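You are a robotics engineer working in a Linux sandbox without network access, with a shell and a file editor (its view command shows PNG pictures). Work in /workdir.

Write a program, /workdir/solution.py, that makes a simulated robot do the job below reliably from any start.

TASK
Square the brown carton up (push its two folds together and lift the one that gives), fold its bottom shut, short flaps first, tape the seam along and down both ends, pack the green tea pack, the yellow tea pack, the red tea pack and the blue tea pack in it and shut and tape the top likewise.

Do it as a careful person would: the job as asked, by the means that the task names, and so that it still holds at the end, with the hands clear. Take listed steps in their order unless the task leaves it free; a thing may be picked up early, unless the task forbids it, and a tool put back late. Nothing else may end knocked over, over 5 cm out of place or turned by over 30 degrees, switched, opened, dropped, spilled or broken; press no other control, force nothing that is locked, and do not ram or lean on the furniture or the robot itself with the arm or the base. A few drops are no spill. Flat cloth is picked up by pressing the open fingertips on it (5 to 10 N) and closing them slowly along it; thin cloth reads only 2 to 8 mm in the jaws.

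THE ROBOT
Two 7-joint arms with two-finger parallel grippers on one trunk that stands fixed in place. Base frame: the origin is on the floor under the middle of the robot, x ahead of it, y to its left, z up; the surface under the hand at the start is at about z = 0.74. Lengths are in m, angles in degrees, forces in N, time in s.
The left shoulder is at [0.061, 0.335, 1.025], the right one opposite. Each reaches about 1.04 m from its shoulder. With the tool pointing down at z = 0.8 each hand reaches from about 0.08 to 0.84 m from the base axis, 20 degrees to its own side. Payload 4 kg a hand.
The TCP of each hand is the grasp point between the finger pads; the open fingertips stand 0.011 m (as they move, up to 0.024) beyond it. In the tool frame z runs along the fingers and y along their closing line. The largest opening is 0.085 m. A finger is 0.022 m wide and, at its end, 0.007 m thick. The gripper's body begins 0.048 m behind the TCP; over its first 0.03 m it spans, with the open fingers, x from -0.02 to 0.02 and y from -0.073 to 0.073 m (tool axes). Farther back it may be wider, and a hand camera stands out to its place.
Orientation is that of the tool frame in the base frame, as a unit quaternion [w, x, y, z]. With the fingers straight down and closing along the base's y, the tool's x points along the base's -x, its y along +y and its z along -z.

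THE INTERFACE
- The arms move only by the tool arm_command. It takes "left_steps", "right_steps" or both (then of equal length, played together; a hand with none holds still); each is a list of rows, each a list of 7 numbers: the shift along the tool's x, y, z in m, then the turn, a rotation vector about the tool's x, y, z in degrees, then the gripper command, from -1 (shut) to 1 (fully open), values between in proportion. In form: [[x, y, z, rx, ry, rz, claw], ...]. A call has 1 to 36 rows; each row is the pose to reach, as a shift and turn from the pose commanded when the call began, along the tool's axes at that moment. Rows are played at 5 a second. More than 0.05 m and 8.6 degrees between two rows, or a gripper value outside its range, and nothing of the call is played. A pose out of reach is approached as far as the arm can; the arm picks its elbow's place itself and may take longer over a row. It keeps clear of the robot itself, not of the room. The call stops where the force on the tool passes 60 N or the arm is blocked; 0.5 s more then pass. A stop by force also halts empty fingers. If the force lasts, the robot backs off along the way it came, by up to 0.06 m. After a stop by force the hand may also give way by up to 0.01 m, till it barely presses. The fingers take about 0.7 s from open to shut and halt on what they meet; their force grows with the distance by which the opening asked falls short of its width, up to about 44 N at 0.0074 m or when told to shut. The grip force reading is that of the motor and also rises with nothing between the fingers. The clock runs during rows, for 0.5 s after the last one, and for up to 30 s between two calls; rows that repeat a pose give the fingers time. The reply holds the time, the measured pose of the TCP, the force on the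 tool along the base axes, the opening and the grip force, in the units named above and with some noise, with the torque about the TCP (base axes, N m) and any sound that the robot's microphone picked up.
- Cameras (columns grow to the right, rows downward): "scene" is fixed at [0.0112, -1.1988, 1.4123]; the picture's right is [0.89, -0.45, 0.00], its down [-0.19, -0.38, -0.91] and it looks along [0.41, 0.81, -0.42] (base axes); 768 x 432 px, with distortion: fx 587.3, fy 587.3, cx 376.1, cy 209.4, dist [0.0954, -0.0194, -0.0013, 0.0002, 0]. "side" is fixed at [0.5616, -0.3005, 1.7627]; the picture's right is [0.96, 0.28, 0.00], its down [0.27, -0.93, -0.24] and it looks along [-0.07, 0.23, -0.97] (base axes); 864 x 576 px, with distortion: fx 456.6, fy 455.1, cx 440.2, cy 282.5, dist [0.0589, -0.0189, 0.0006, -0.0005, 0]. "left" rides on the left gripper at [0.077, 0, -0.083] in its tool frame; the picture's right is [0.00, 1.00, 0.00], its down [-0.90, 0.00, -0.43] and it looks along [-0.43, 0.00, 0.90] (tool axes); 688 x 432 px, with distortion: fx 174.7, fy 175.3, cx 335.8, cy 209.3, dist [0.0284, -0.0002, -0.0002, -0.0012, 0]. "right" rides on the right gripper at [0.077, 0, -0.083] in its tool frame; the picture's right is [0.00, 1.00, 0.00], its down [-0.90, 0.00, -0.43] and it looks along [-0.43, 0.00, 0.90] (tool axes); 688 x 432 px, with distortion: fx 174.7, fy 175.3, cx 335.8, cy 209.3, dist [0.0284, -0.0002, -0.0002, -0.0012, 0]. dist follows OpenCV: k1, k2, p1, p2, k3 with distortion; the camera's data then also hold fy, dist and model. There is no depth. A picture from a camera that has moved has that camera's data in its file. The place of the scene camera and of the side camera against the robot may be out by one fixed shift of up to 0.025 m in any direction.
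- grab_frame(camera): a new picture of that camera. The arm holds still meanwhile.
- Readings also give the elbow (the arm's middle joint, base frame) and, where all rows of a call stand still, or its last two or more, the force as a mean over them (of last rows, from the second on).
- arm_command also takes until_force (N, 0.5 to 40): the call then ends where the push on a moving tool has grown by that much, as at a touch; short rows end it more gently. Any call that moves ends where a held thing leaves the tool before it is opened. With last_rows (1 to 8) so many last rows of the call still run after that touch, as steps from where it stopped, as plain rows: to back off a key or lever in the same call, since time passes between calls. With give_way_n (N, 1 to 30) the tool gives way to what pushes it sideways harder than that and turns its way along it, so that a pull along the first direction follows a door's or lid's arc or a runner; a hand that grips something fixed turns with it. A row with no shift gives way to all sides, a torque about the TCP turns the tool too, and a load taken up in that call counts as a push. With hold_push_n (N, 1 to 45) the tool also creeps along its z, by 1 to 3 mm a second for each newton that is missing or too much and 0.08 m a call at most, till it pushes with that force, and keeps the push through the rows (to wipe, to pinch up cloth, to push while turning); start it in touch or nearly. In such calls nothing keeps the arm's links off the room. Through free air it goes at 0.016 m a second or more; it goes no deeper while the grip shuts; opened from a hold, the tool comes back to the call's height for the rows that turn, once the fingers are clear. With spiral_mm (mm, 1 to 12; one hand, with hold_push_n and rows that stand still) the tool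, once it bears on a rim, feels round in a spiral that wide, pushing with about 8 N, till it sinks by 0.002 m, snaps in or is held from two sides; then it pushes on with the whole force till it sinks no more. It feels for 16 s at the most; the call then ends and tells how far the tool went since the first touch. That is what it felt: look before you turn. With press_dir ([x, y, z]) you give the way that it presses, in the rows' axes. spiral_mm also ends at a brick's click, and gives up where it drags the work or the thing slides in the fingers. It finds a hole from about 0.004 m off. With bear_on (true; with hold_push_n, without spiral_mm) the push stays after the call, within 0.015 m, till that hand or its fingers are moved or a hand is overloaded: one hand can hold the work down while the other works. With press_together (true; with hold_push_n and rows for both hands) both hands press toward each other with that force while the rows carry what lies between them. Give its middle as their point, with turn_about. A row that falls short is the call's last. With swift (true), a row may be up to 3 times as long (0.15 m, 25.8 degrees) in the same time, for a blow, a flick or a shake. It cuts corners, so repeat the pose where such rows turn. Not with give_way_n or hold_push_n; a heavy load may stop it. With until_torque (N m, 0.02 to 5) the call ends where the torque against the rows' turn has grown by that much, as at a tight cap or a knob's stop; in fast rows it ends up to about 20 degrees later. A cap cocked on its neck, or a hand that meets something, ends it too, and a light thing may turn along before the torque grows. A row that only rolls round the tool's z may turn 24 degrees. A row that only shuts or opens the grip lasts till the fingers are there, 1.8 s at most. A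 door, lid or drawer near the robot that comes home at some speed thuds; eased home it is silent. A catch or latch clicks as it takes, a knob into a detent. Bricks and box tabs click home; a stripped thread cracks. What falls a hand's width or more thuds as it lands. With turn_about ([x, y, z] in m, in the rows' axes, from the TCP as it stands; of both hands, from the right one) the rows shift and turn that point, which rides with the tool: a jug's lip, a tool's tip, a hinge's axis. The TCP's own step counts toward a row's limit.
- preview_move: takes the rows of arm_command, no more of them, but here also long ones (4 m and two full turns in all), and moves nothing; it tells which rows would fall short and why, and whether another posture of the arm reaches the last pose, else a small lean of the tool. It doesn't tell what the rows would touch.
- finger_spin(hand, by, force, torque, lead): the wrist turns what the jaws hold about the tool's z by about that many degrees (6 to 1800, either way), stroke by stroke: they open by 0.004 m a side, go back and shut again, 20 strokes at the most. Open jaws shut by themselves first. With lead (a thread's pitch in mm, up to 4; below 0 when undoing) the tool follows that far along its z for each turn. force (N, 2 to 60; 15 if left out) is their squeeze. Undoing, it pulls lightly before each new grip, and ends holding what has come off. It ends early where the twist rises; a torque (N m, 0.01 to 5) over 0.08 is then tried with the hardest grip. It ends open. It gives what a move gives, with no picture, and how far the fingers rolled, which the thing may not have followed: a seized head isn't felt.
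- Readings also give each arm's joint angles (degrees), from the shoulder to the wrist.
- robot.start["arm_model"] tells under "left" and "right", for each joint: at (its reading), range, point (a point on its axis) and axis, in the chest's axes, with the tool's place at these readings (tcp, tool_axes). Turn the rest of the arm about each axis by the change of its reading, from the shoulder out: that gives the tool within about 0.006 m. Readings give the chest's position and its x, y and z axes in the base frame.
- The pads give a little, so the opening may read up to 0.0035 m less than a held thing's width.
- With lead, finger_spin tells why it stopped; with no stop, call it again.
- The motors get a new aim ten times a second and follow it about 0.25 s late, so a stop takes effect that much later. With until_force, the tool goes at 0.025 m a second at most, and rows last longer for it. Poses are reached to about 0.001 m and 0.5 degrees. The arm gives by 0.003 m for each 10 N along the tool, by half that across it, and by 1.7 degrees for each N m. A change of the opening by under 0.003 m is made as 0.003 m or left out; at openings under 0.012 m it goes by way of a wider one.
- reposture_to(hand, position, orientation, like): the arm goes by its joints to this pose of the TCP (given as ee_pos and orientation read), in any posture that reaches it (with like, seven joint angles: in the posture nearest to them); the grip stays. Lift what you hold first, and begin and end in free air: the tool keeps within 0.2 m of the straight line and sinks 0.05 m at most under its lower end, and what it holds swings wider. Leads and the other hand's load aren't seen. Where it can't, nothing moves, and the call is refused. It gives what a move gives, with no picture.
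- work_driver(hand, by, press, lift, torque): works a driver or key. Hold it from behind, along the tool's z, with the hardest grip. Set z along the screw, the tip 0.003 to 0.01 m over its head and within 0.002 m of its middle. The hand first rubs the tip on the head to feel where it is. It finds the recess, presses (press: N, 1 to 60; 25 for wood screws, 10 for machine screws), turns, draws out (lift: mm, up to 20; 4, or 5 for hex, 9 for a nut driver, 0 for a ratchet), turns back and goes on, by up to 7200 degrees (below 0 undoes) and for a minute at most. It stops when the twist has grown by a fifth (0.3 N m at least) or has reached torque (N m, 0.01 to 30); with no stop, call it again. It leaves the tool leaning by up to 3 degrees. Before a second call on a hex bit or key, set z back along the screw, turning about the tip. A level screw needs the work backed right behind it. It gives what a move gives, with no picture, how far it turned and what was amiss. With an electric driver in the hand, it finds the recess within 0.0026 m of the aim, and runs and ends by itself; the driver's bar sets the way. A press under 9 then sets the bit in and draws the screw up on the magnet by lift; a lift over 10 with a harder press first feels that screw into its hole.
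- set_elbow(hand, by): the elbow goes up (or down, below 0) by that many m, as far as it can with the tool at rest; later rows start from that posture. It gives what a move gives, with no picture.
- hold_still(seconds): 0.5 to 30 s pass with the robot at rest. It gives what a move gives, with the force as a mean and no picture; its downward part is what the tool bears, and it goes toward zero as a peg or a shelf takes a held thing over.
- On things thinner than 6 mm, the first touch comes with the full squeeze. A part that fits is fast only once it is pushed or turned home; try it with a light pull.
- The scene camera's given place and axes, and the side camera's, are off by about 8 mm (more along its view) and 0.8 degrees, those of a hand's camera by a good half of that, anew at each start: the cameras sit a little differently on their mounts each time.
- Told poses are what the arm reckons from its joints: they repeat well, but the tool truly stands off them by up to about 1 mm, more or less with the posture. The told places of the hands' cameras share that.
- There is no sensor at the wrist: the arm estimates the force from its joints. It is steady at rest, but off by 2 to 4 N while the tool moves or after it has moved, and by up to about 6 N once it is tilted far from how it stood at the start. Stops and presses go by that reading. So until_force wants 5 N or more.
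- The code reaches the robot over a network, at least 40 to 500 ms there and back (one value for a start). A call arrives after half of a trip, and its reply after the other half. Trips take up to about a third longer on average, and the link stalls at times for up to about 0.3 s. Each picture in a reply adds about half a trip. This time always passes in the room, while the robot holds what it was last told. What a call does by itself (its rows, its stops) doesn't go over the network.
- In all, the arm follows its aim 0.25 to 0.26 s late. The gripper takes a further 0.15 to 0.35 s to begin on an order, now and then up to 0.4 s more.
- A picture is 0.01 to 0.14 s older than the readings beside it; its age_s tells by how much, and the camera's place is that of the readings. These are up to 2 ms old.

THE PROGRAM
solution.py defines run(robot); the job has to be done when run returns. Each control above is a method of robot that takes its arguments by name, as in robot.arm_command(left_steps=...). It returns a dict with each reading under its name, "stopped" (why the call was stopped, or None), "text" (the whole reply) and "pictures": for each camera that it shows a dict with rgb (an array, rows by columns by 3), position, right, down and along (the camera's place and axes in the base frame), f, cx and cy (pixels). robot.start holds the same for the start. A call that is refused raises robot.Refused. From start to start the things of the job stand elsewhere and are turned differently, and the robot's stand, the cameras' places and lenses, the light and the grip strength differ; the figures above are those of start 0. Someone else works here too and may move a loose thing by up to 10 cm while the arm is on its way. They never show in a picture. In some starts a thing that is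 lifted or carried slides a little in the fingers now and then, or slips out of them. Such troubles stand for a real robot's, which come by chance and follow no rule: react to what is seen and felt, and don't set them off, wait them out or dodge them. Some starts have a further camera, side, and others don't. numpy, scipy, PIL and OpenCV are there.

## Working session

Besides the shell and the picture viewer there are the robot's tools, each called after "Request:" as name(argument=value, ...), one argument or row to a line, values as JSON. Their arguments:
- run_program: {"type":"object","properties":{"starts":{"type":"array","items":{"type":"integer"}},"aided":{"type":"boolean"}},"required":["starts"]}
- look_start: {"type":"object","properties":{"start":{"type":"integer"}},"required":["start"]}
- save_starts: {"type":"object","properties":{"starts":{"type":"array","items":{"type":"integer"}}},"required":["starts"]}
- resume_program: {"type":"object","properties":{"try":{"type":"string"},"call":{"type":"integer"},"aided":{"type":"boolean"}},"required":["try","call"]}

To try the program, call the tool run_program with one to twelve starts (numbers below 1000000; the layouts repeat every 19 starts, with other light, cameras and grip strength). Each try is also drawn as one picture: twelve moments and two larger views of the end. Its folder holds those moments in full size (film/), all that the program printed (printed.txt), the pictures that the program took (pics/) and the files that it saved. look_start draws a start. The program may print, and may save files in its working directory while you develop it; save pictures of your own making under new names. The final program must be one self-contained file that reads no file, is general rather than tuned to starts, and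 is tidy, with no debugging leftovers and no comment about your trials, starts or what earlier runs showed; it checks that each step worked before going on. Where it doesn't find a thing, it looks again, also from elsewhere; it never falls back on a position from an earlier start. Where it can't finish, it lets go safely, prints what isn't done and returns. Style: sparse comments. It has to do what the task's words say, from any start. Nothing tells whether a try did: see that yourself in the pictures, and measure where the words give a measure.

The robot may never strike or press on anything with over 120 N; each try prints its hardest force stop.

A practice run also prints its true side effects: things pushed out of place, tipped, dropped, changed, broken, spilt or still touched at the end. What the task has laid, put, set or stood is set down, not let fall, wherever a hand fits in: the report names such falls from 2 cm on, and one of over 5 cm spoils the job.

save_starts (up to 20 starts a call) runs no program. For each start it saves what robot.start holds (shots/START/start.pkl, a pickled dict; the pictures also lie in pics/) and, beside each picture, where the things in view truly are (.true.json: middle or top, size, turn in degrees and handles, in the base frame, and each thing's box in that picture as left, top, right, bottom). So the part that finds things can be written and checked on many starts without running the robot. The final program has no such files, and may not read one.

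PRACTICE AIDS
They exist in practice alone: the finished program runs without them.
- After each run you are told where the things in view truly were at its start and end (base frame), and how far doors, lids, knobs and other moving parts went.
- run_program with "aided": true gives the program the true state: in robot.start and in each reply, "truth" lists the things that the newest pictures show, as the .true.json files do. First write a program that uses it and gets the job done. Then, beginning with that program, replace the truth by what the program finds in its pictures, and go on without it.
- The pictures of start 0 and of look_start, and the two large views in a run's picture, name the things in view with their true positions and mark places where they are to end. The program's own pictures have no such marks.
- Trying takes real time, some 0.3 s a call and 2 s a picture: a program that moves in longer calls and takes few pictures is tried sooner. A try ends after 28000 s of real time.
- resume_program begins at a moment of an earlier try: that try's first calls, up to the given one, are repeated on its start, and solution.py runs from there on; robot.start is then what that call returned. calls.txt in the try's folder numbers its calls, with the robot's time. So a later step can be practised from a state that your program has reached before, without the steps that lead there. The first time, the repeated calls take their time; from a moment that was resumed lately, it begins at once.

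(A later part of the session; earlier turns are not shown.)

Request:
run_program(
  starts=[14,15,1,2,4,7,12,13],
  aided=true,
)

```text
start 14: the program ran to its end; ended at 779 s after 364 calls; force stops 0; side effects: tea pack green on the floor; tea pack green was dropped, not set down; picture: runs/047_start14/film.png
truly, at the start (base frame, m): brown carton middle [0.433, -0.261, 0.742], turned -76.0 degrees; tea pack middle [0.387, -0.077, 0.78], turned -152.0 degrees; brown carton inside top [0.389, -0.271, 0.813], turned -76.0 degrees; tea pack middle [0.404, 0.026, 0.78], turned -71.0 degrees; tea pack middle [0.503, -0.075, 0.78], turned -66.0 degrees; tea pack middle [0.607, 0.077, 0.78], turned -48.0 degrees; brown carton left wall middle [0.425, -0.231, 0.748], turned to 2.0 degrees (shut 90.0, open 0.0); brown carton left top flap middle [0.505, -0.212, 0.748], turned to 0.0 degrees (shut 90.0, open 0.0); brown carton back wall middle [0.466, -0.396, 0.751], turned to 178.0 degrees (shut 90.0, open 0.0); brown carton front top flap middle [0.517, -0.24, 0.742], turned to 0.0 degrees (shut 90.0, open 0.0); brown carton back top flap middle [0.55, -0.376, 0.751], turned to 0.0 degrees (shut 90.0, open 0.0); brown carton left bottom flap middle [0.345, -0.251, 0.748], turned to 0.0 degrees (shut 90.0, open 0.0); brown carton front bottom flap middle [0.349, -0.281, 0.742], turned to 0.0 degrees (shut 90.0, open 0.0); brown carton back bottom flap middle [0.382, -0.417, 0.751], turned to 0.0 degrees (shut 90.0, open 0.0); brown carton right wall middle [0.473, -0.426, 0.744], turned to 2.0 degrees (shut 90.0, open 0.0); brown carton right top flap middle [0.553, -0.406, 0.744], turned to -0.0 degrees (shut 90.0, open 0.0)
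truly, at the end (base frame, m): brown carton middle [0.504, -0.355, 0.792], turned -98.0 degrees; tea pack middle [0.377, 0.304, 0.026], turned 3.0 degrees; brown carton inside top [0.433, -0.345, 0.748], turned -98.0 degrees; tea pack middle [0.404, 0.026, 0.78], turned -71.0 degrees; tea pack middle [0.54, -0.014, 0.78], turned -180.0 degrees; tea pack middle [0.607, 0.077, 0.78], turned -48.0 degrees; brown carton front top flap middle [0.504, -0.355, 0.879], turned to 0.0 degrees (shut 90.0, open 0.0); brown carton right top flap middle [0.418, -0.446, 0.875], turned to -0.0 degrees (shut 90.0, open 0.0); brown carton back top flap middle [0.362, -0.335, 0.879], turned to 1.2 degrees (shut 90.0, open 0.0); brown carton left top flap middle [0.447, -0.244, 0.875], turned to -0.0 degrees (shut 90.0, open 0.0); brown carton right wall middle [0.418, -0.446, 0.792], turned to 89.9 degrees (shut 90.0, open 0.0); brown carton back wall middle [0.361, -0.335, 0.792], turned to 90.1 degrees (shut 90.0, open 0.0); brown carton left wall middle [0.447, -0.244, 0.792], turned to 89.9 degrees (shut 90.0, open 0.0); brown carton front bottom flap middle [0.468, -0.35, 0.742], turned to 90.2 degrees (shut 90.0, open 0.0); brown carton right bottom flap middle [0.423, -0.411, 0.746], turned to 89.9 degrees (shut 90.0, open 0.0); brown carton left bottom flap middle [0.442, -0.28, 0.746], turned to 89.9 degrees (shut 90.0, open 0.0)
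truly, parts that move: brown carton left wall turns from 90 (shut) to 0 (open) degrees: 2 at the start, 2 to 135 on the way, 89.9 at the end; brown carton left top flap turns from 90 (shut) to 0 (open) degrees: 0 at the start, 0 to 0 on the way, -0 at the end; brown carton back wall turns from 90 (shut) to 0 (open) degrees: 178 at the start, 45 to 178 on the way, 90.1 at the end; brown carton front top flap turns from 90 (shut) to 0 (open) degrees: 0 at the start, -1 to 1.7 on the way, 0 at the end; brown carton back top flap turns from 90 (shut) to 0 (open) degrees: 0 at the start, -0.8 to 3.5 on the way, 1.2 at the end; brown carton left bottom flap turns from 90 (shut) to 0 (open) degrees: 0 at the start, 0 to 90 on the way, 89.9 at the end; brown carton front bottom flap turns from 90 (shut) to 0 (open) degrees: 0 at the start, -0.2 to 90.3 on the way, 90.2 at the end; brown carton back bottom flap turns from 90 (shut) to 0 (open) degrees: 0 at the start, 0 to 90.3 on the way, 90.2 at the end
stow: the green tea pack is not where it was
stow: the green tea pack is not to be seen
stow: the green tea pack is not to be seen
stow: the green tea pack is not to be seen
stow: the green tea pack is not to be seen

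start 15: the program ran to its end; ended at 901 s after 424 calls; force stops 0; side effects: none; picture: runs/047_start15/film.png
truly, at the start (base frame, m): brown carton middle [0.354, -0.278, 0.742], turned -55.0 degrees; tea pack middle [0.318, -0.056, 0.78], turned 116.0 degrees; brown carton inside top [0.318, -0.303, 0.813], turned -55.0 degrees; tea pack middle [0.482, 0.01, 0.78], turned 3.0 degrees; tea pack middle [0.449, -0.074, 0.78], turned -18.0 degrees; tea pack middle [0.493, 0.104, 0.78], turned -167.0 degrees; brown carton left top flap middle [0.404, -0.205, 0.748], turned to 0.0 degrees (shut 90.0, open 0.0); brown carton back wall middle [0.435, -0.392, 0.751], turned to 178.0 degrees (shut 90.0, open 0.0); brown carton back top flap middle [0.505, -0.342, 0.751], turned to 0.0 degrees (shut 90.0, open 0.0); brown carton back bottom flap middle [0.364, -0.442, 0.751], turned to 0.0 degrees (shut 90.0, open 0.0); brown carton front top flap middle [0.424, -0.228, 0.742], turned to 0.0 degrees (shut 90.0, open 0.0); brown carton left wall middle [0.337, -0.253, 0.748], turned to 2.0 degrees (shut 90.0, open 0.0); brown carton right bottom flap middle [0.385, -0.464, 0.744], turned to -0.0 degrees (shut 90.0, open 0.0); brown carton front bottom flap middle [0.284, -0.327, 0.742], turned to 0.0 degrees (shut 90.0, open 0.0); brown carton left bottom flap middle [0.269, -0.301, 0.748], turned to 0.0 degrees (shut 90.0, open 0.0); carton leaflet middle [0.707, -0.302, 0.873], turned -96.0 degrees
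truly, at the end (base frame, m): brown carton middle [0.447, -0.291, 0.792], turned -154.0 degrees; tea pack middle [0.476, -0.231, 0.787], turned -154.0 degrees; brown carton inside top [0.415, -0.227, 0.748], turned -154.0 degrees; tea pack middle [0.384, -0.275, 0.787], turned 26.0 degrees; tea pack middle [0.449, -0.178, 0.787], turned 26.0 degrees; brown carton right top flap middle [0.356, -0.256, 0.839], turned to 90.0 degrees (shut 90.0, open 0.0); brown carton left top flap middle [0.474, -0.198, 0.839], turned to 90.0 degrees (shut 90.0, open 0.0); brown carton front top flap middle [0.431, -0.259, 0.843], turned to 90.3 degrees (shut 90.0, open 0.0); brown carton back top flap middle [0.399, -0.195, 0.843], turned to 90.3 degrees (shut 90.0, open 0.0); brown carton right wall middle [0.324, -0.272, 0.792], turned to 89.7 degrees (shut 90.0, open 0.0); brown carton left wall middle [0.506, -0.182, 0.792], turned to 89.7 degrees (shut 90.0, open 0.0); brown carton back wall middle [0.383, -0.163, 0.792], turned to 90.3 degrees (shut 90.0, open 0.0); brown carton left bottom flap middle [0.474, -0.198, 0.745], turned to 89.7 degrees (shut 90.0, open 0.0); brown carton front bottom flap middle [0.431, -0.259, 0.742], turned to 90.0 degrees (shut 90.0, open 0.0); brown carton back bottom flap middle [0.399, -0.195, 0.742], turned to 90.0 degrees (shut 90.0, open 0.0); carton leaflet middle [0.707, -0.302, 0.873], turned -96.0 degrees
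truly, parts that move: brown carton left top flap turns from 90 (shut) to 0 (open) degrees: 0 at the start, -3.3 to 90 on the way, 90 at the end; brown carton back wall turns from 90 (shut) to 0 (open) degrees: 178 at the start, 45 to 178 on the way, 90.3 at the end; brown carton back top flap turns from 90 (shut) to 0 (open) degrees: 0 at the start, -0.6 to 90.3 on the way, 90.3 at the end; brown carton back bottom flap turns from 90 (shut) to 0 (open) degrees: 0 at the start, 0 to 90.3 on the way, 90 at the end; brown carton front top flap turns from 90 (shut) to 0 (open) degrees: 0 at the start, -0.2 to 90.3 on the way, 90.3 at the end; brown carton left wall turns from 90 (shut) to 0 (open) degrees: 2 at the start, 2 to 135 on the way, 89.7 at the end; brown carton right bottom flap turns from 90 (shut) to 0 (open) degrees: -0 at the start, -0 to 90 on the way, 89.7 at the end; brown carton front bottom flap turns from 90 (shut) to 0 (open) degrees: 0 at the start, -0.4 to 90.3 on the way, 90 at the end
stow: the red tea pack slipped out of the fingers

start 1: the program did not end by itself; ended at 27 s after 20 calls; force stops 0; side effects: none; picture: runs/047_start1/film.png
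truly, at the start (base frame, m): brown carton middle [0.534, -0.214, 0.742], turned -98.0 degrees; tea pack middle [0.434, -0.024, 0.78], turned -58.0 degrees; brown carton inside top [0.49, -0.208, 0.813], turned -98.0 degrees; tea pack middle [0.413, 0.08, 0.78], turned -121.0 degrees; tea pack middle [0.553, -0.01, 0.78], turned 153.0 degrees; tea pack middle [0.554, 0.093, 0.78], turned 49.0 degrees; brown carton back bottom flap middle [0.43, -0.342, 0.751], turned to 0.0 degrees (shut 90.0, open 0.0); brown carton back wall middle [0.516, -0.353, 0.751], turned to 178.0 degrees (shut 90.0, open 0.0); brown carton front bottom flap middle [0.449, -0.203, 0.742], turned to 0.0 degrees (shut 90.0, open 0.0); brown carton right bottom flap middle [0.43, -0.372, 0.744], turned to -0.0 degrees (shut 90.0, open 0.0); brown carton left bottom flap middle [0.457, -0.174, 0.748], turned to 0.0 degrees (shut 90.0, open 0.0); brown carton left wall middle [0.539, -0.185, 0.748], turned to 2.0 degrees (shut 90.0, open 0.0); brown carton back top flap middle [0.601, -0.365, 0.751], turned to 0.0 degrees (shut 90.0, open 0.0); brown carton front top flap middle [0.62, -0.226, 0.742], turned to 0.0 degrees (shut 90.0, open 0.0); brown carton left top flap middle [0.62, -0.196, 0.748], turned to 0.0 degrees (shut 90.0, open 0.0); carton leaflet middle [0.804, -0.121, 0.873], turned -71.0 degrees
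truly, at the end (base frame, m): brown carton middle [0.534, -0.214, 0.742], turned -98.0 degrees; tea pack middle [0.434, -0.024, 0.78], turned -58.0 degrees; brown carton inside top [0.49, -0.208, 0.813], turned -98.0 degrees; tea pack middle [0.413, 0.08, 0.78], turned -121.0 degrees; tea pack middle [0.553, -0.01, 0.78], turned 153.0 degrees; tea pack middle [0.554, 0.093, 0.78], turned 49.0 degrees; brown carton back bottom flap middle [0.43, -0.342, 0.751], turned to 0.0 degrees (shut 90.0, open 0.0); brown carton back wall middle [0.516, -0.353, 0.751], turned to 178.0 degrees (shut 90.0, open 0.0); brown carton right bottom flap middle [0.43, -0.372, 0.744], turned to -0.0 degrees (shut 90.0, open 0.0); brown carton front bottom flap middle [0.449, -0.203, 0.742], turned to 0.0 degrees (shut 90.0, open 0.0); brown carton left bottom flap middle [0.457, -0.174, 0.748], turned to 0.0 degrees (shut 90.0, open 0.0); brown carton left wall middle [0.539, -0.185, 0.748], turned to 2.0 degrees (shut 90.0, open 0.0); brown carton back top flap middle [0.601, -0.365, 0.751], turned to 0.0 degrees (shut 90.0, open 0.0); brown carton front top flap middle [0.62, -0.226, 0.742], turned to 0.0 degrees (shut 90.0, open 0.0); brown carton left top flap middle [0.62, -0.196, 0.748], turned to 0.0 degrees (shut 90.0, open 0.0); carton leaflet middle [0.804, -0.121, 0.873], turned -71.0 degrees
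truly, parts that move: brown carton back bottom flap turns from 90 (shut) to 0 (open) degrees: 0 at the start, 0 to 0 on the way, 0 at the end; brown carton back wall turns from 90 (shut) to 0 (open) degrees: 178 at the start, 178 to 178 on the way, 178 at the end; brown carton front bottom flap turns from 90 (shut) to 0 (open) degrees: 0 at the start, 0 to 0 on the way, 0 at the end; brown carton right bottom flap turns from 90 (shut) to 0 (open) degrees: -0 at the start, -0 to -0 on the way, -0 at the end; brown carton left bottom flap turns from 90 (shut) to 0 (open) degrees: 0 at the start, 0 to 0 on the way, 0 at the end; brown carton left wall turns from 90 (shut) to 0 (open) degrees: 2 at the start, 2 to 2 on the way, 2 at the end; brown carton back top flap turns from 90 (shut) to 0 (open) degrees: 0 at the start, 0 to 0 on the way, 0 at the end; brown carton front top flap turns from 90 (shut) to 0 (open) degrees: 0 at the start, 0 to 0 on the way, 0 at the end

start 2: the program ran to its end; ended at 888 s after 388 calls; force stops 0; side effects: none; picture: runs/047_start2/film.png
truly, at the start (base frame, m): brown carton middle [0.506, -0.21, 0.742], turned -109.0 degrees; tea pack middle [0.45, 0.047, 0.78], turned -92.0 degrees; brown carton inside top [0.464, -0.195, 0.814], turned -109.0 degrees; tea pack middle [0.428, 0.142, 0.78], turned 43.0 degrees; tea pack middle [0.615, 0.017, 0.78], turned -89.0 degrees; tea pack middle [0.557, 0.148, 0.78], turned -167.0 degrees; brown carton left bottom flap middle [0.437, -0.154, 0.748], turned to 0.0 degrees (shut 90.0, open 0.0); brown carton front bottom flap middle [0.424, -0.182, 0.742], turned to -0.0 degrees (shut 90.0, open 0.0); brown carton left wall middle [0.515, -0.181, 0.748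], turned to 2.0 degrees (shut 90.0, open 0.0); brown carton back bottom flap middle [0.379, -0.314, 0.751], turned to 0.0 degrees (shut 90.0, open 0.0); brown carton back wall middle [0.461, -0.342, 0.751], turned to 178.0 degrees (shut 90.0, open 0.0); brown carton right bottom flap middle [0.373, -0.344, 0.744], turned to -0.0 degrees (shut 90.0, open 0.0); brown carton left top flap middle [0.594, -0.208, 0.748], turned to 0.0 degrees (shut 90.0, open 0.0); brown carton front top flap middle [0.588, -0.237, 0.742], turned to -0.0 degrees (shut 90.0, open 0.0); brown carton back top flap middle [0.542, -0.37, 0.751], turned to 0.0 degrees (shut 90.0, open 0.0)
truly, at the end (base frame, m): brown carton middle [0.476, -0.264, 0.792], turned -154.0 degrees; tea pack middle [0.506, -0.204, 0.787], turned -154.0 degrees; brown carton inside top [0.444, -0.2, 0.748], turned -154.0 degrees; tea pack middle [0.417, -0.247, 0.787], turned 25.0 degrees; tea pack middle [0.476, -0.149, 0.787], turned 27.0 degrees; tea pack middle [0.388, -0.193, 0.787], turned 29.0 degrees; brown carton left top flap middle [0.503, -0.17, 0.839], turned to 90.0 degrees (shut 90.0, open 0.0); brown carton right top flap middle [0.385, -0.229, 0.839], turned to 90.0 degrees (shut 90.0, open 0.0); brown carton back top flap middle [0.428, -0.167, 0.843], turned to 90.3 degrees (shut 90.0, open 0.0); brown carton front top flap middle [0.46, -0.232, 0.843], turned to 90.3 degrees (shut 90.0, open 0.0); brown carton left wall middle [0.535, -0.155, 0.792], turned to 89.9 degrees (shut 90.0, open 0.0); brown carton right wall middle [0.352, -0.245, 0.792], turned to 89.9 degrees (shut 90.0, open 0.0); brown carton back wall middle [0.412, -0.135, 0.792], turned to 90.1 degrees (shut 90.0, open 0.0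); brown carton left bottom flap middle [0.503, -0.17, 0.745], turned to 89.7 degrees (shut 90.0, open 0.0); brown carton back bottom flap middle [0.428, -0.167, 0.742], turned to 90.0 degrees (shut 90.0, open 0.0); brown carton front bottom flap middle [0.46, -0.232, 0.742], turned to 90.0 degrees (shut 90.0, open 0.0)
truly, parts that move: brown carton left bottom flap turns from 90 (shut) to 0 (open) degrees: 0 at the start, 0 to 90 on the way, 89.7 at the end; brown carton front bottom flap turns from 90 (shut) to 0 (open) degrees: -0 at the start, -0 to 90.3 on the way, 90 at the end; brown carton left wall turns from 90 (shut) to 0 (open) degrees: 2 at the start, 2 to 135 on the way, 89.9 at the end; brown carton back bottom flap turns from 90 (shut) to 0 (open) degrees: 0 at the start, 0 to 90.3 on the way, 90 at the end; brown carton back wall turns from 90 (shut) to 0 (open) degrees: 178 at the start, 45 to 178 on the way, 90.1 at the end; brown carton right bottom flap turns from 90 (shut) to 0 (open) degrees: -0 at the start, -0 to 90 on the way, 89.7 at the end; brown carton left top flap turns from 90 (shut) to 0 (open) degrees: 0 at the start, -4.9 to 90.8 on the way, 90 at the end; brown carton front top flap turns from 90 (shut) to 0 (open) degrees: -0 at the start, -0.7 to 90.3 on the way, 90.3 at the end

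start 4: the program ran to its end; ended at 940 s after 415 calls; force stops 0; side effects: none; picture: runs/047_start4/film.png
truly, at the start (base frame, m): brown carton middle [0.486, -0.102, 0.742], turned -72.0 degrees; tea pack middle [0.525, 0.117, 0.78], turned 69.0 degrees; brown carton inside top [0.444, -0.115, 0.813], turned -72.0 degrees; tea pack middle [0.464, 0.214, 0.78], turned -102.0 degrees; tea pack middle [0.431, 0.081, 0.78], turned -73.0 degrees; tea pack middle [0.744, 0.189, 0.78], turned -65.0 degrees; brown carton back wall middle [0.528, -0.235, 0.751], turned to 178.0 degrees (shut 90.0, open 0.0); brown carton back bottom flap middle [0.446, -0.261, 0.751], turned to 0.0 degrees (shut 90.0, open 0.0); brown carton right wall middle [0.537, -0.264, 0.744], turned to 2.0 degrees (shut 90.0, open 0.0); brown carton right bottom flap middle [0.459, -0.289, 0.744], turned to -0.0 degrees (shut 90.0, open 0.0); brown carton back top flap middle [0.611, -0.209, 0.751], turned to 0.0 degrees (shut 90.0, open 0.0); brown carton right top flap middle [0.616, -0.239, 0.744], turned to -0.0 degrees (shut 90.0, open 0.0); brown carton front bottom flap middle [0.404, -0.128, 0.742], turned to 0.0 degrees (shut 90.0, open 0.0); brown carton left wall middle [0.477, -0.073, 0.748], turned to 2.0 degrees (shut 90.0, open 0.0); brown carton left bottom flap middle [0.398, -0.098, 0.748], turned to 0.0 degrees (shut 90.0, open 0.0); brown carton front top flap middle [0.568, -0.076, 0.742], turned to 0.0 degrees (shut 90.0, open 0.0)
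truly, at the end (base frame, m): brown carton middle [0.515, -0.269, 0.792], turned -162.0 degrees; tea pack middle [0.553, -0.213, 0.787], turned 18.0 degrees; brown carton inside top [0.494, -0.201, 0.748], turned -162.0 degrees; tea pack middle [0.458, -0.246, 0.787], turned -162.0 degrees; tea pack middle [0.536, -0.158, 0.787], turned 17.0 degrees; tea pack middle [0.44, -0.186, 0.787], turned 19.0 degrees; brown carton right top flap middle [0.431, -0.221, 0.839], turned to 90.0 degrees (shut 90.0, open 0.0); brown carton left top flap middle [0.557, -0.181, 0.839], turned to 90.0 degrees (shut 90.0, open 0.0); brown carton front top flap middle [0.505, -0.235, 0.843], turned to 90.3 degrees (shut 90.0, open 0.0); brown carton back top flap middle [0.483, -0.167, 0.843], turned to 90.3 degrees (shut 90.0, open 0.0); brown carton right wall middle [0.397, -0.232, 0.792], turned to 89.9 degrees (shut 90.0, open 0.0); brown carton left wall middle [0.591, -0.17, 0.792], turned to 89.9 degrees (shut 90.0, open 0.0); brown carton back wall middle [0.472, -0.133, 0.792], turned to 90.1 degrees (shut 90.0, open 0.0); brown carton left bottom flap middle [0.557, -0.181, 0.745], turned to 89.7 degrees (shut 90.0, open 0.0); brown carton front bottom flap middle [0.505, -0.235, 0.742], turned to 90.0 degrees (shut 90.0, open 0.0); carton leaflet middle [0.809, -0.147, 0.873], turned -83.0 degrees
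truly, parts that move: brown carton back wall turns from 90 (shut) to 0 (open) degrees: 178 at the start, 45 to 178 on the way, 90.1 at the end; brown carton back bottom flap turns from 90 (shut) to 0 (open) degrees: 0 at the start, 0 to 90.3 on the way, 90 at the end; brown carton right wall turns from 90 (shut) to 0 (open) degrees: 2 at the start, 2 to 135 on the way, 89.9 at the end; brown carton right bottom flap turns from 90 (shut) to 0 (open) degrees: -0 at the start, -0 to 90 on the way, 89.7 at the end; brown carton back top flap turns from 90 (shut) to 0 (open) degrees: 0 at the start, 0 to 90.3 on the way, 90.3 at the end; brown carton right top flap turns from 90 (shut) to 0 (open) degrees: -0 at the start, -3.4 to 90 on the way, 90 at the end; brown carton front bottom flap turns from 90 (shut) to 0 (open) degrees: 0 at the start, 0 to 90.3 on the way, 90 at the end; brown carton left wall turns from 90 (shut) to 0 (open) degrees: 2 at the start, 2 to 135 on the way, 89.9 at the end
stow: the yellow tea pack slipped out of the fingers

start 7: the program did not end by itself; ended at 23 s after 20 calls; force stops 0; side effects: none; picture: runs/047_start7/film.png
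truly, at the start (base frame, m): brown carton middle [0.39, -0.14, 0.742], turned -86.0 degrees; tea pack middle [0.436, 0.027, 0.78], turned 42.0 degrees; brown carton inside top [0.346, -0.143, 0.813], turned -86.0 degrees; tea pack middle [0.563, 0.136, 0.78], turned 78.0 degrees; tea pack middle [0.562, 0.031, 0.78], turned -90.0 degrees; tea pack middle [0.331, 0.082, 0.78], turned 162.0 degrees; brown carton back top flap middle [0.487, -0.272, 0.751], turned to 0.0 degrees (shut 90.0, open 0.0); brown carton back wall middle [0.401, -0.279, 0.751], turned to 178.0 degrees (shut 90.0, open 0.0); brown carton front top flap middle [0.477, -0.133, 0.742], turned to 0.0 degrees (shut 90.0, open 0.0); brown carton left top flap middle [0.47, -0.103, 0.748], turned to 0.0 degrees (shut 90.0, open 0.0); carton leaflet middle [0.734, -0.183, 0.873], turned -86.0 degrees; brown carton left wall middle [0.388, -0.11, 0.748], turned to 2.0 degrees (shut 90.0, open 0.0); brown carton back bottom flap middle [0.315, -0.286, 0.751], turned to 0.0 degrees (shut 90.0, open 0.0); brown carton right bottom flap middle [0.322, -0.315, 0.744], turned to -0.0 degrees (shut 90.0, open 0.0); brown carton front bottom flap middle [0.304, -0.146, 0.742], turned to 0.0 degrees (shut 90.0, open 0.0); brown carton left bottom flap middle [0.306, -0.116, 0.748], turned to 0.0 degrees (shut 90.0, open 0.0)
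truly, at the end (base frame, m): brown carton middle [0.39, -0.14, 0.742], turned -86.0 degrees; tea pack middle [0.436, 0.027, 0.78], turned 42.0 degrees; brown carton inside top [0.346, -0.143, 0.813], turned -86.0 degrees; tea pack middle [0.563, 0.136, 0.78], turned 78.0 degrees; tea pack middle [0.562, 0.031, 0.78], turned -90.0 degrees; tea pack middle [0.331, 0.082, 0.78], turned 162.0 degrees; brown carton back top flap middle [0.487, -0.272, 0.751], turned to 0.0 degrees (shut 90.0, open 0.0); brown carton back wall middle [0.401, -0.279, 0.751], turned to 178.0 degrees (shut 90.0, open 0.0); brown carton left top flap middle [0.47, -0.103, 0.748], turned to 0.0 degrees (shut 90.0, open 0.0); brown carton left wall middle [0.388, -0.11, 0.748], turned to 2.0 degrees (shut 90.0, open 0.0); brown carton front top flap middle [0.477, -0.133, 0.742], turned to 0.0 degrees (shut 90.0, open 0.0); brown carton back bottom flap middle [0.315, -0.286, 0.751], turned to 0.0 degrees (shut 90.0, open 0.0); brown carton right bottom flap middle [0.322, -0.315, 0.744], turned to -0.0 degrees (shut 90.0, open 0.0); red tape gun middle [0.453, -0.509, 0.769], turned 9.0 degrees; carton leaflet middle [0.734, -0.183, 0.873], turned -86.0 degrees; brown carton left bottom flap middle [0.306, -0.116, 0.748], turned to 0.0 degrees (shut 90.0, open 0.0)
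truly, parts that move: brown carton back top flap turns from 90 (shut) to 0 (open) degrees: 0 at the start, 0 to 0 on the way, 0 at the end; brown carton back wall turns from 90 (shut) to 0 (open) degrees: 178 at the start, 178 to 178 on the way, 178 at the end; brown carton front top flap turns from 90 (shut) to 0 (open) degrees: 0 at the start, 0 to 0 on the way, 0 at the end; brown carton left top flap turns from 90 (shut) to 0 (open) degrees: 0 at the start, 0 to 0 on the way, 0 at the end; brown carton left wall turns from 90 (shut) to 0 (open) degrees: 2 at the start, 2 to 2 on the way, 2 at the end; brown carton back bottom flap turns from 90 (shut) to 0 (open) degrees: 0 at the start, 0 to 0 on the way, 0 at the end; brown carton right bottom flap turns from 90 (shut) to 0 (open) degrees: -0 at the start, -0 to -0 on the way, -0 at the end; brown carton front bottom flap turns from 90 (shut) to 0 (open) degrees: 0 at the start, 0 to 0 on the way, 0 at the end

start 12: the program ran to its end; ended at 837 s after 400 calls; force stops 0; side effects: none; picture: runs/047_start12/film.png
truly, at the start (base frame, m): brown carton middle [0.451, -0.168, 0.742], turned -110.0 degrees; tea pack middle [0.404, 0.161, 0.78], turned -157.0 degrees; brown carton inside top [0.409, -0.153, 0.813], turned -110.0 degrees; tea pack middle [0.3, 0.085, 0.78], turned -140.0 degrees; tea pack middle [0.564, 0.032, 0.78], turned 99.0 degrees; tea pack middle [0.621, 0.153, 0.78], turned -5.0 degrees; brown carton front top flap middle [0.532, -0.197, 0.742], turned to 0.0 degrees (shut 90.0, open 0.0); brown carton left top flap middle [0.539, -0.168, 0.748], turned to 0.0 degrees (shut 90.0, open 0.0); brown carton back top flap middle [0.485, -0.329, 0.751],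 turned to 0.0 degrees (shut 90.0, open 0.0); brown carton left wall middle [0.461, -0.14, 0.748], turned to 2.0 degrees (shut 90.0, open 0.0); brown carton back wall middle [0.404, -0.3, 0.751], turned to 178.0 degrees (shut 90.0, open 0.0); brown carton left bottom flap middle [0.384, -0.112, 0.748], turned to 0.0 degrees (shut 90.0, open 0.0); brown carton front bottom flap middle [0.37, -0.139, 0.742], turned to 0.0 degrees (shut 90.0, open 0.0); brown carton back bottom flap middle [0.322, -0.27, 0.751], turned to 0.0 degrees (shut 90.0, open 0.0); carton leaflet middle [0.824, -0.135, 0.873], turned -80.0 degrees; red tape gun middle [0.618, -0.518, 0.769], turned 7.0 degrees
truly, at the end (base frame, m): brown carton middle [0.454, -0.264, 0.792], turned -150.0 degrees; tea pack middle [0.478, -0.2, 0.787], turned -152.0 degrees; brown carton inside top [0.419, -0.201, 0.748], turned -150.0 degrees; tea pack middle [0.391, -0.251, 0.787], turned -150.0 degrees; tea pack middle [0.452, -0.151, 0.787], turned -152.0 degrees; tea pack middle [0.363, -0.197, 0.787], turned -150.0 degrees; brown carton left top flap middle [0.476, -0.168, 0.839], turned to 90.0 degrees (shut 90.0, open 0.0); brown carton right top flap middle [0.361, -0.234, 0.839], turned to 90.0 degrees (shut 90.0, open 0.0); brown carton back top flap middle [0.401, -0.169, 0.843], turned to 90.3 degrees (shut 90.0, open 0.0); brown carton front top flap middle [0.436, -0.232, 0.843], turned to 90.3 degrees (shut 90.0, open 0.0); brown carton left wall middle [0.507, -0.151, 0.792], turned to 89.9 degrees (shut 90.0, open 0.0); brown carton right wall middle [0.33, -0.251, 0.792], turned to 89.9 degrees (shut 90.0, open 0.0); brown carton back wall middle [0.383, -0.138, 0.792], turned to 90.1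 degrees (shut 90.0, open 0.0); brown carton left bottom flap middle [0.476, -0.168, 0.745], turned to 89.7 degrees (shut 90.0, open 0.0); brown carton back bottom flap middle [0.401, -0.169, 0.742], turned to 90.0 degrees (shut 90.0, open 0.0); brown carton front bottom flap middle [0.436, -0.232, 0.742], turned to 90.0 degrees (shut 90.0, open 0.0)
truly, parts that move: brown carton front top flap turns from 90 (shut) to 0 (open) degrees: 0 at the start, -0.9 to 90.3 on the way, 90.3 at the end; brown carton left top flap turns from 90 (shut) to 0 (open) degrees: 0 at the start, -1.8 to 90 on the way, 90 at the end; brown carton back top flap turns from 90 (shut) to 0 (open) degrees: 0 at the start, -0.4 to 90.4 on the way, 90.3 at the end; brown carton left wall turns from 90 (shut) to 0 (open) degrees: 2 at the start, 2 to 135 on the way, 89.9 at the end; brown carton back wall turns from 90 (shut) to 0 (open) degrees: 178 at the start, 45 to 178 on the way, 90.1 at the end; brown carton left bottom flap turns from 90 (shut) to 0 (open) degrees: 0 at the start, 0 to 90 on the way, 89.7 at the end; brown carton front bottom flap turns from 90 (shut) to 0 (open) degrees: 0 at the start, -0.2 to 90.3 on the way, 90 at the end; brown carton back bottom flap turns from 90 (shut) to 0 (open) degrees: 0 at the start, 0 to 90.3 on the way, 90 at the end
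stow: the fingers missed the green tea pack
stow: the green tea pack has been moved

start 13: the program ran to its end; ended at 1091 s after 422 calls; force stops 0; side effects: none; picture: runs/047_start13/film.png
truly, at the start (base frame, m): brown carton middle [0.551, 0.037, 0.742], turned -104.0 degrees; tea pack middle [0.392, 0.096, 0.78], turned -145.0 degrees; brown carton inside top [0.508, 0.048, 0.814], turned -104.0 degrees; tea pack middle [0.278, 0.19, 0.78], turned 13.0 degrees; tea pack middle [0.479, 0.211, 0.78], turned 170.0 degrees; tea pack middle [0.386, 0.208, 0.78], turned -73.0 degrees; brown carton back bottom flap middle [0.433, -0.077, 0.751], turned to 0.0 degrees (shut 90.0, open 0.0); brown carton front bottom flap middle [0.468, 0.059, 0.742], turned to -0.0 degrees (shut 90.0, open 0.0); brown carton left bottom flap middle [0.479, 0.087, 0.748], turned to 0.0 degrees (shut 90.0, open 0.0); brown carton back wall middle [0.516, -0.098, 0.751], turned to 178.0 degrees (shut 90.0, open 0.0); brown carton left wall middle [0.559, 0.066, 0.748], turned to 2.0 degrees (shut 90.0, open 0.0); brown carton back top flap middle [0.6, -0.12, 0.751], turned to 0.0 degrees (shut 90.0, open 0.0); brown carton front top flap middle [0.635, 0.016, 0.742], turned to -0.0 degrees (shut 90.0, open 0.0); brown carton left top flap middle [0.639, 0.046, 0.748], turned to 0.0 degrees (shut 90.0, open 0.0)
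truly, at the end (base frame, m): brown carton middle [0.452, -0.262, 0.792], turned -150.0 degrees; tea pack middle [0.477, -0.2, 0.787], turned -150.0 degrees; brown carton inside top [0.416, -0.2, 0.748], turned -150.0 degrees; tea pack middle [0.392, -0.251, 0.787], turned 30.0 degrees; tea pack middle [0.447, -0.147, 0.787], turned 30.0 degrees; tea pack middle [0.36, -0.197, 0.787], turned 31.0 degrees; brown carton right top flap middle [0.358, -0.233, 0.839], turned to 90.0 degrees (shut 90.0, open 0.0); brown carton left top flap middle [0.473, -0.167, 0.839], turned to 90.0 degrees (shut 90.0, open 0.0); brown carton back top flap middle [0.398, -0.169, 0.843], turned to 90.3 degrees (shut 90.0, open 0.0); brown carton front top flap middle [0.434, -0.231, 0.843], turned to 90.3 degrees (shut 90.0, open 0.0); brown carton right wall middle [0.327, -0.251, 0.792], turned to 89.9 degrees (shut 90.0, open 0.0); brown carton left wall middle [0.504, -0.149, 0.792], turned to 89.9 degrees (shut 90.0, open 0.0); brown carton back wall middle [0.38, -0.138, 0.792], turned to 90.1 degrees (shut 90.0, open 0.0); brown carton left bottom flap middle [0.473, -0.167, 0.745], turned to 89.7 degrees (shut 90.0, open 0.0); brown carton back bottom flap middle [0.398, -0.169, 0.742], turned to 90.0 degrees (shut 90.0, open 0.0); brown carton front bottom flap middle [0.434, -0.231, 0.742], turned to 90.0 degrees (shut 90.0, open 0.0)
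truly, parts that move: brown carton back bottom flap turns from 90 (shut) to 0 (open) degrees: 0 at the start, 0 to 90.3 on the way, 90 at the end; brown carton front bottom flap turns from 90 (shut) to 0 (open) degrees: -0 at the start, -0.2 to 90.4 on the way, 90 at the end; brown carton left bottom flap turns from 90 (shut) to 0 (open) degrees: 0 at the start, 0 to 90 on the way, 89.7 at the end; brown carton back wall turns from 90 (shut) to 0 (open) degrees: 178 at the start, 45 to 178 on the way, 90.1 at the end; brown carton left wall turns from 90 (shut) to 0 (open) degrees: 2 at the start, 2 to 135 on the way, 89.9 at the end; brown carton back top flap turns from 90 (shut) to 0 (open) degrees: 0 at the start, -0.5 to 90.4 on the way, 90.3 at the end; brown carton front top flap turns from 90 (shut) to 0 (open) degrees: -0 at the start, -0.5 to 90.3 on the way, 90.3 at the end; brown carton left top flap turns from 90 (shut) to 0 (open) degrees: 0 at the start, -3.6 to 90 on the way, 90 at the end
stow: the red tea pack slipped out of the fingers
```

```bash
cd /workdir && ./sm
```

```text
runs/047_start1 surv | repost 0 cpu 0
   min score box 0.00 pack 0.00 gun 0.00 heldgun 0.00 heldpack 0.00 stowed 0.00 sweep 0.00
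runs/047_start12 surv lay_ open squa roll fold leng tape cros roll roll stow stow stow stow stow stow stow fold leng tape | repost 10 cpu 113
   min score box 0.26 pack 0.26 gun 0.55 heldgun 0.46 heldpack 0.37 stowed 0.28 sweep 0.26 ################ ################
   17 ~ room 0.266 -0.08 packs -0.010 gun [ 0.595 -0.532] 7 g 0.41,0.16 y 0.30,0.08 r 0.57,0.03 b 0.62,0.15
   143 ~ held gun True 0.51 [-4.1  0.9  0.9] [ -0.1 -10.6   0.7]
   156 ~ box 0.38 0.413 -0.203 y-152.1 w90.0 f[90 90 90 90]  err 3.7 1.9 y-0.4 w0.0
   195 !! stow the fingers missed the green tea pack
   201 !! stow the green tea pack has been moved
   296 ~ box 0.32 0.426 -0.238 y-98.2 w90.0 f[0 0 3 6]  err 1.4 -3.4 y-0.2 w-0.1
   400 END []
runs/047_start13 surv lay_ open squa roll fold leng tape cros roll roll stow stow stow stow stow stow stow fold leng tape | repost 18 cpu 134
   min score box 0.25 pack 0.37 gun 0.48 heldgun 0.45 heldpack 0.34 stowed 0.21 sweep 0.32 ################ ################
   18 ~ room 0.272 -0.08 packs 0.056 gun [ 0.526 -0.475] 4 g 0.39,0.10 y 0.28,0.19 r 0.48,0.21 b 0.38,0.21
   30 ~ MOVED green 0.391 0.096 -> 0.348 0.101
   258 258 [653] stow:13 R:e0,0,-17 F1,0,0 g62.0 >heard: thud >stopped in row 6 (right hand): the held thing left the tool; the commanded pose is now the measured one
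   260 !! stow the red tea pack slipped out of the fingers
   291 ~ held pack red 0.47 [ 0.   3.2 11.3] [-1.1 -0.  -0. ]
   339 REFUSED reposture_to it found no way there; nothing moved [-169.    3.  130.  111.   13.   38.  -67.] [array([-20.,  36., -31.,  94., -50.,  83.,  83.]), array([ -37.,   
   352 REFUSED reposture_to it found no way there; nothing moved [ 48.  48. -59.  42.  56.  99.  70.] [array([-164.,  -15.,  156.,   94.,  152.,  -56., -152.]), array([ -64.,   
   420 END []
runs/047_start14 surv clea clea lay_ open squa roll fold leng tape cros roll roll stow stow stow stow stow stow | repost 8 cpu 116
   min score box 0.30 pack 0.36 gun 0.49 heldgun 0.46 heldpack 0.46 stowed 0.00 sweep 0.00 ################
   17 ~ room 0.308 -0.08 packs -0.075 gun [ 0.513 -0.653] 21 g 0.39,-0.08 y 0.40,0.03 r 0.50,-0.08 b 0.61,0.08
   35 35 [54] set_down:4 L:F0,-1,1 g81.2 s0 >heard: thud
   227 !! stow the green tea pack is not where it was
   253 !! stow the green tea pack is not to be seen
   280 !! stow the green tea pack is not to be seen
   307 !! stow the green tea pack is not to be seen
   334 !! stow the green tea pack is not to be seen
   361 !! stow the green tea pack is not to be seen
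   361 STOP troubles
runs/047_start15 surv clea clea lay_ open squa roll fold leng tape cros roll roll stow stow stow stow stow stow fold leng tape | repost 9 cpu 114
   min score box 0.24 pack 0.40 gun 0.47 heldgun 0.42 heldpack 0.40 stowed 0.05 sweep 0.32 ################ ################
   17 ~ room 0.212 -0.09 packs -0.075 gun [ 0.418 -0.646] 5 g 0.32,-0.05 y 0.48,0.01 r 0.45,-0.07 b 0.49,0.11
   127 ~ box 0.28 0.414 -0.224 y-154.7 w88.0 f[90 90 90 90]  err -3.4 -1.7 y-0.5 w-1.7
   231 ~ box 0.24 0.431 -0.346 y-98.9 w90.0 f[0 0 0 0]  err 0.5 3.5 y-0.8 w-0.2
   269 269 [597] stow:15 R:e-7,50,-1 F0,0,1 g61.9 >heard: thud >stopped in row 11 (right hand): the held thing left the tool; the commanded pose is now the measured one
   270 !! stow the red tea pack slipped out of the fingers
   424 END []
runs/047_start2 surv lay_ open squa roll fold leng tape cros roll roll stow stow stow stow stow fold leng tape | repost 15 cpu 113
   min score box 0.22 pack 0.38 gun 0.49 heldgun 0.43 heldpack 0.35 stowed 0.33 sweep 0.30 ################ ################
   17 ~ room 0.317 -0.08 packs -0.024 gun [ 0.642 -0.552] 17 g 0.45,0.05 y 0.43,0.14 r 0.61,0.02 b 0.56,0.15
   215 ~ box 0.22 0.434 -0.243 y-98.5 w90.0 f[0 -3 0 -3]  err -3.6 0.0 y-0.2 w-0.1
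   388 END []
runs/047_start4 surv lay_ open squa roll fold leng tape cros roll roll stow stow stow stow stow stow stow fold leng tape | repost 13 cpu 120
   min score box 0.24 pack 0.34 gun 0.47 heldgun 0.50 heldpack 0.50 stowed 0.04 sweep 0.32 ################ ################
   17 ~ room 0.371 -0.08 packs 0.041 gun [ 0.691 -0.488] 3 g 0.53,0.12 y 0.46,0.21 r 0.43,0.08 b 0.74,0.19
   98 REFUSED reposture_to it found no way there; nothing moved [-67.  47. -92.  82.  55.  67. -16.] [array([ 43.,  69., -78.,  44.,  79., 100.,  77.]), array([-29.,   6., -19.
   217 217 [496] bring:16 L:e-3,5,-1 F1,0,0 g62.7 >heard: thud >stopped in row 10 (left hand): the held thing left the tool; the commanded pose is now the measured one
   218 !! stow the yellow tea pack slipped out of the fingers
   414 END []
runs/047_start7 surv | repost 0 cpu 0
   min score box 0.00 pack 0.00 gun 0.00 heldgun 0.00 heldpack 0.00 stowed 0.00 sweep 0.31
```

```bash
cd /workdir; ls; wc -l src/*; free -m; ls runs 2>/dev/null | tail -12
```

```text
__pycache__
dev
ed.py
exp
last
lg
lib.py
mk
mont.py
old_src
pics
py
runs
shots
sm
solution.py
src
start0
summ.py
tmp
  148 src/arms.py
  109 src/base.py
  115 src/bench.py
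   68 src/box.py
   71 src/cam.py
   64 src/eyes.py
   81 src/fit.py
  190 src/folder.py
   81 src/job.py
  133 src/kin.py
  166 src/packer.py
   56 src/room.py
   85 src/see.py
   93 src/shapes.py
  186 src/taper.py
 1646 total
               total        used        free      shared  buff/cache   available
Mem:            3984         355        3569          13         284        3629
Swap:              0           0           0
045_start9
046_start14
046_start16
046_start9
047_start1
047_start12
047_start13
047_start14
047_start15
047_start2
047_start4
047_start7
```

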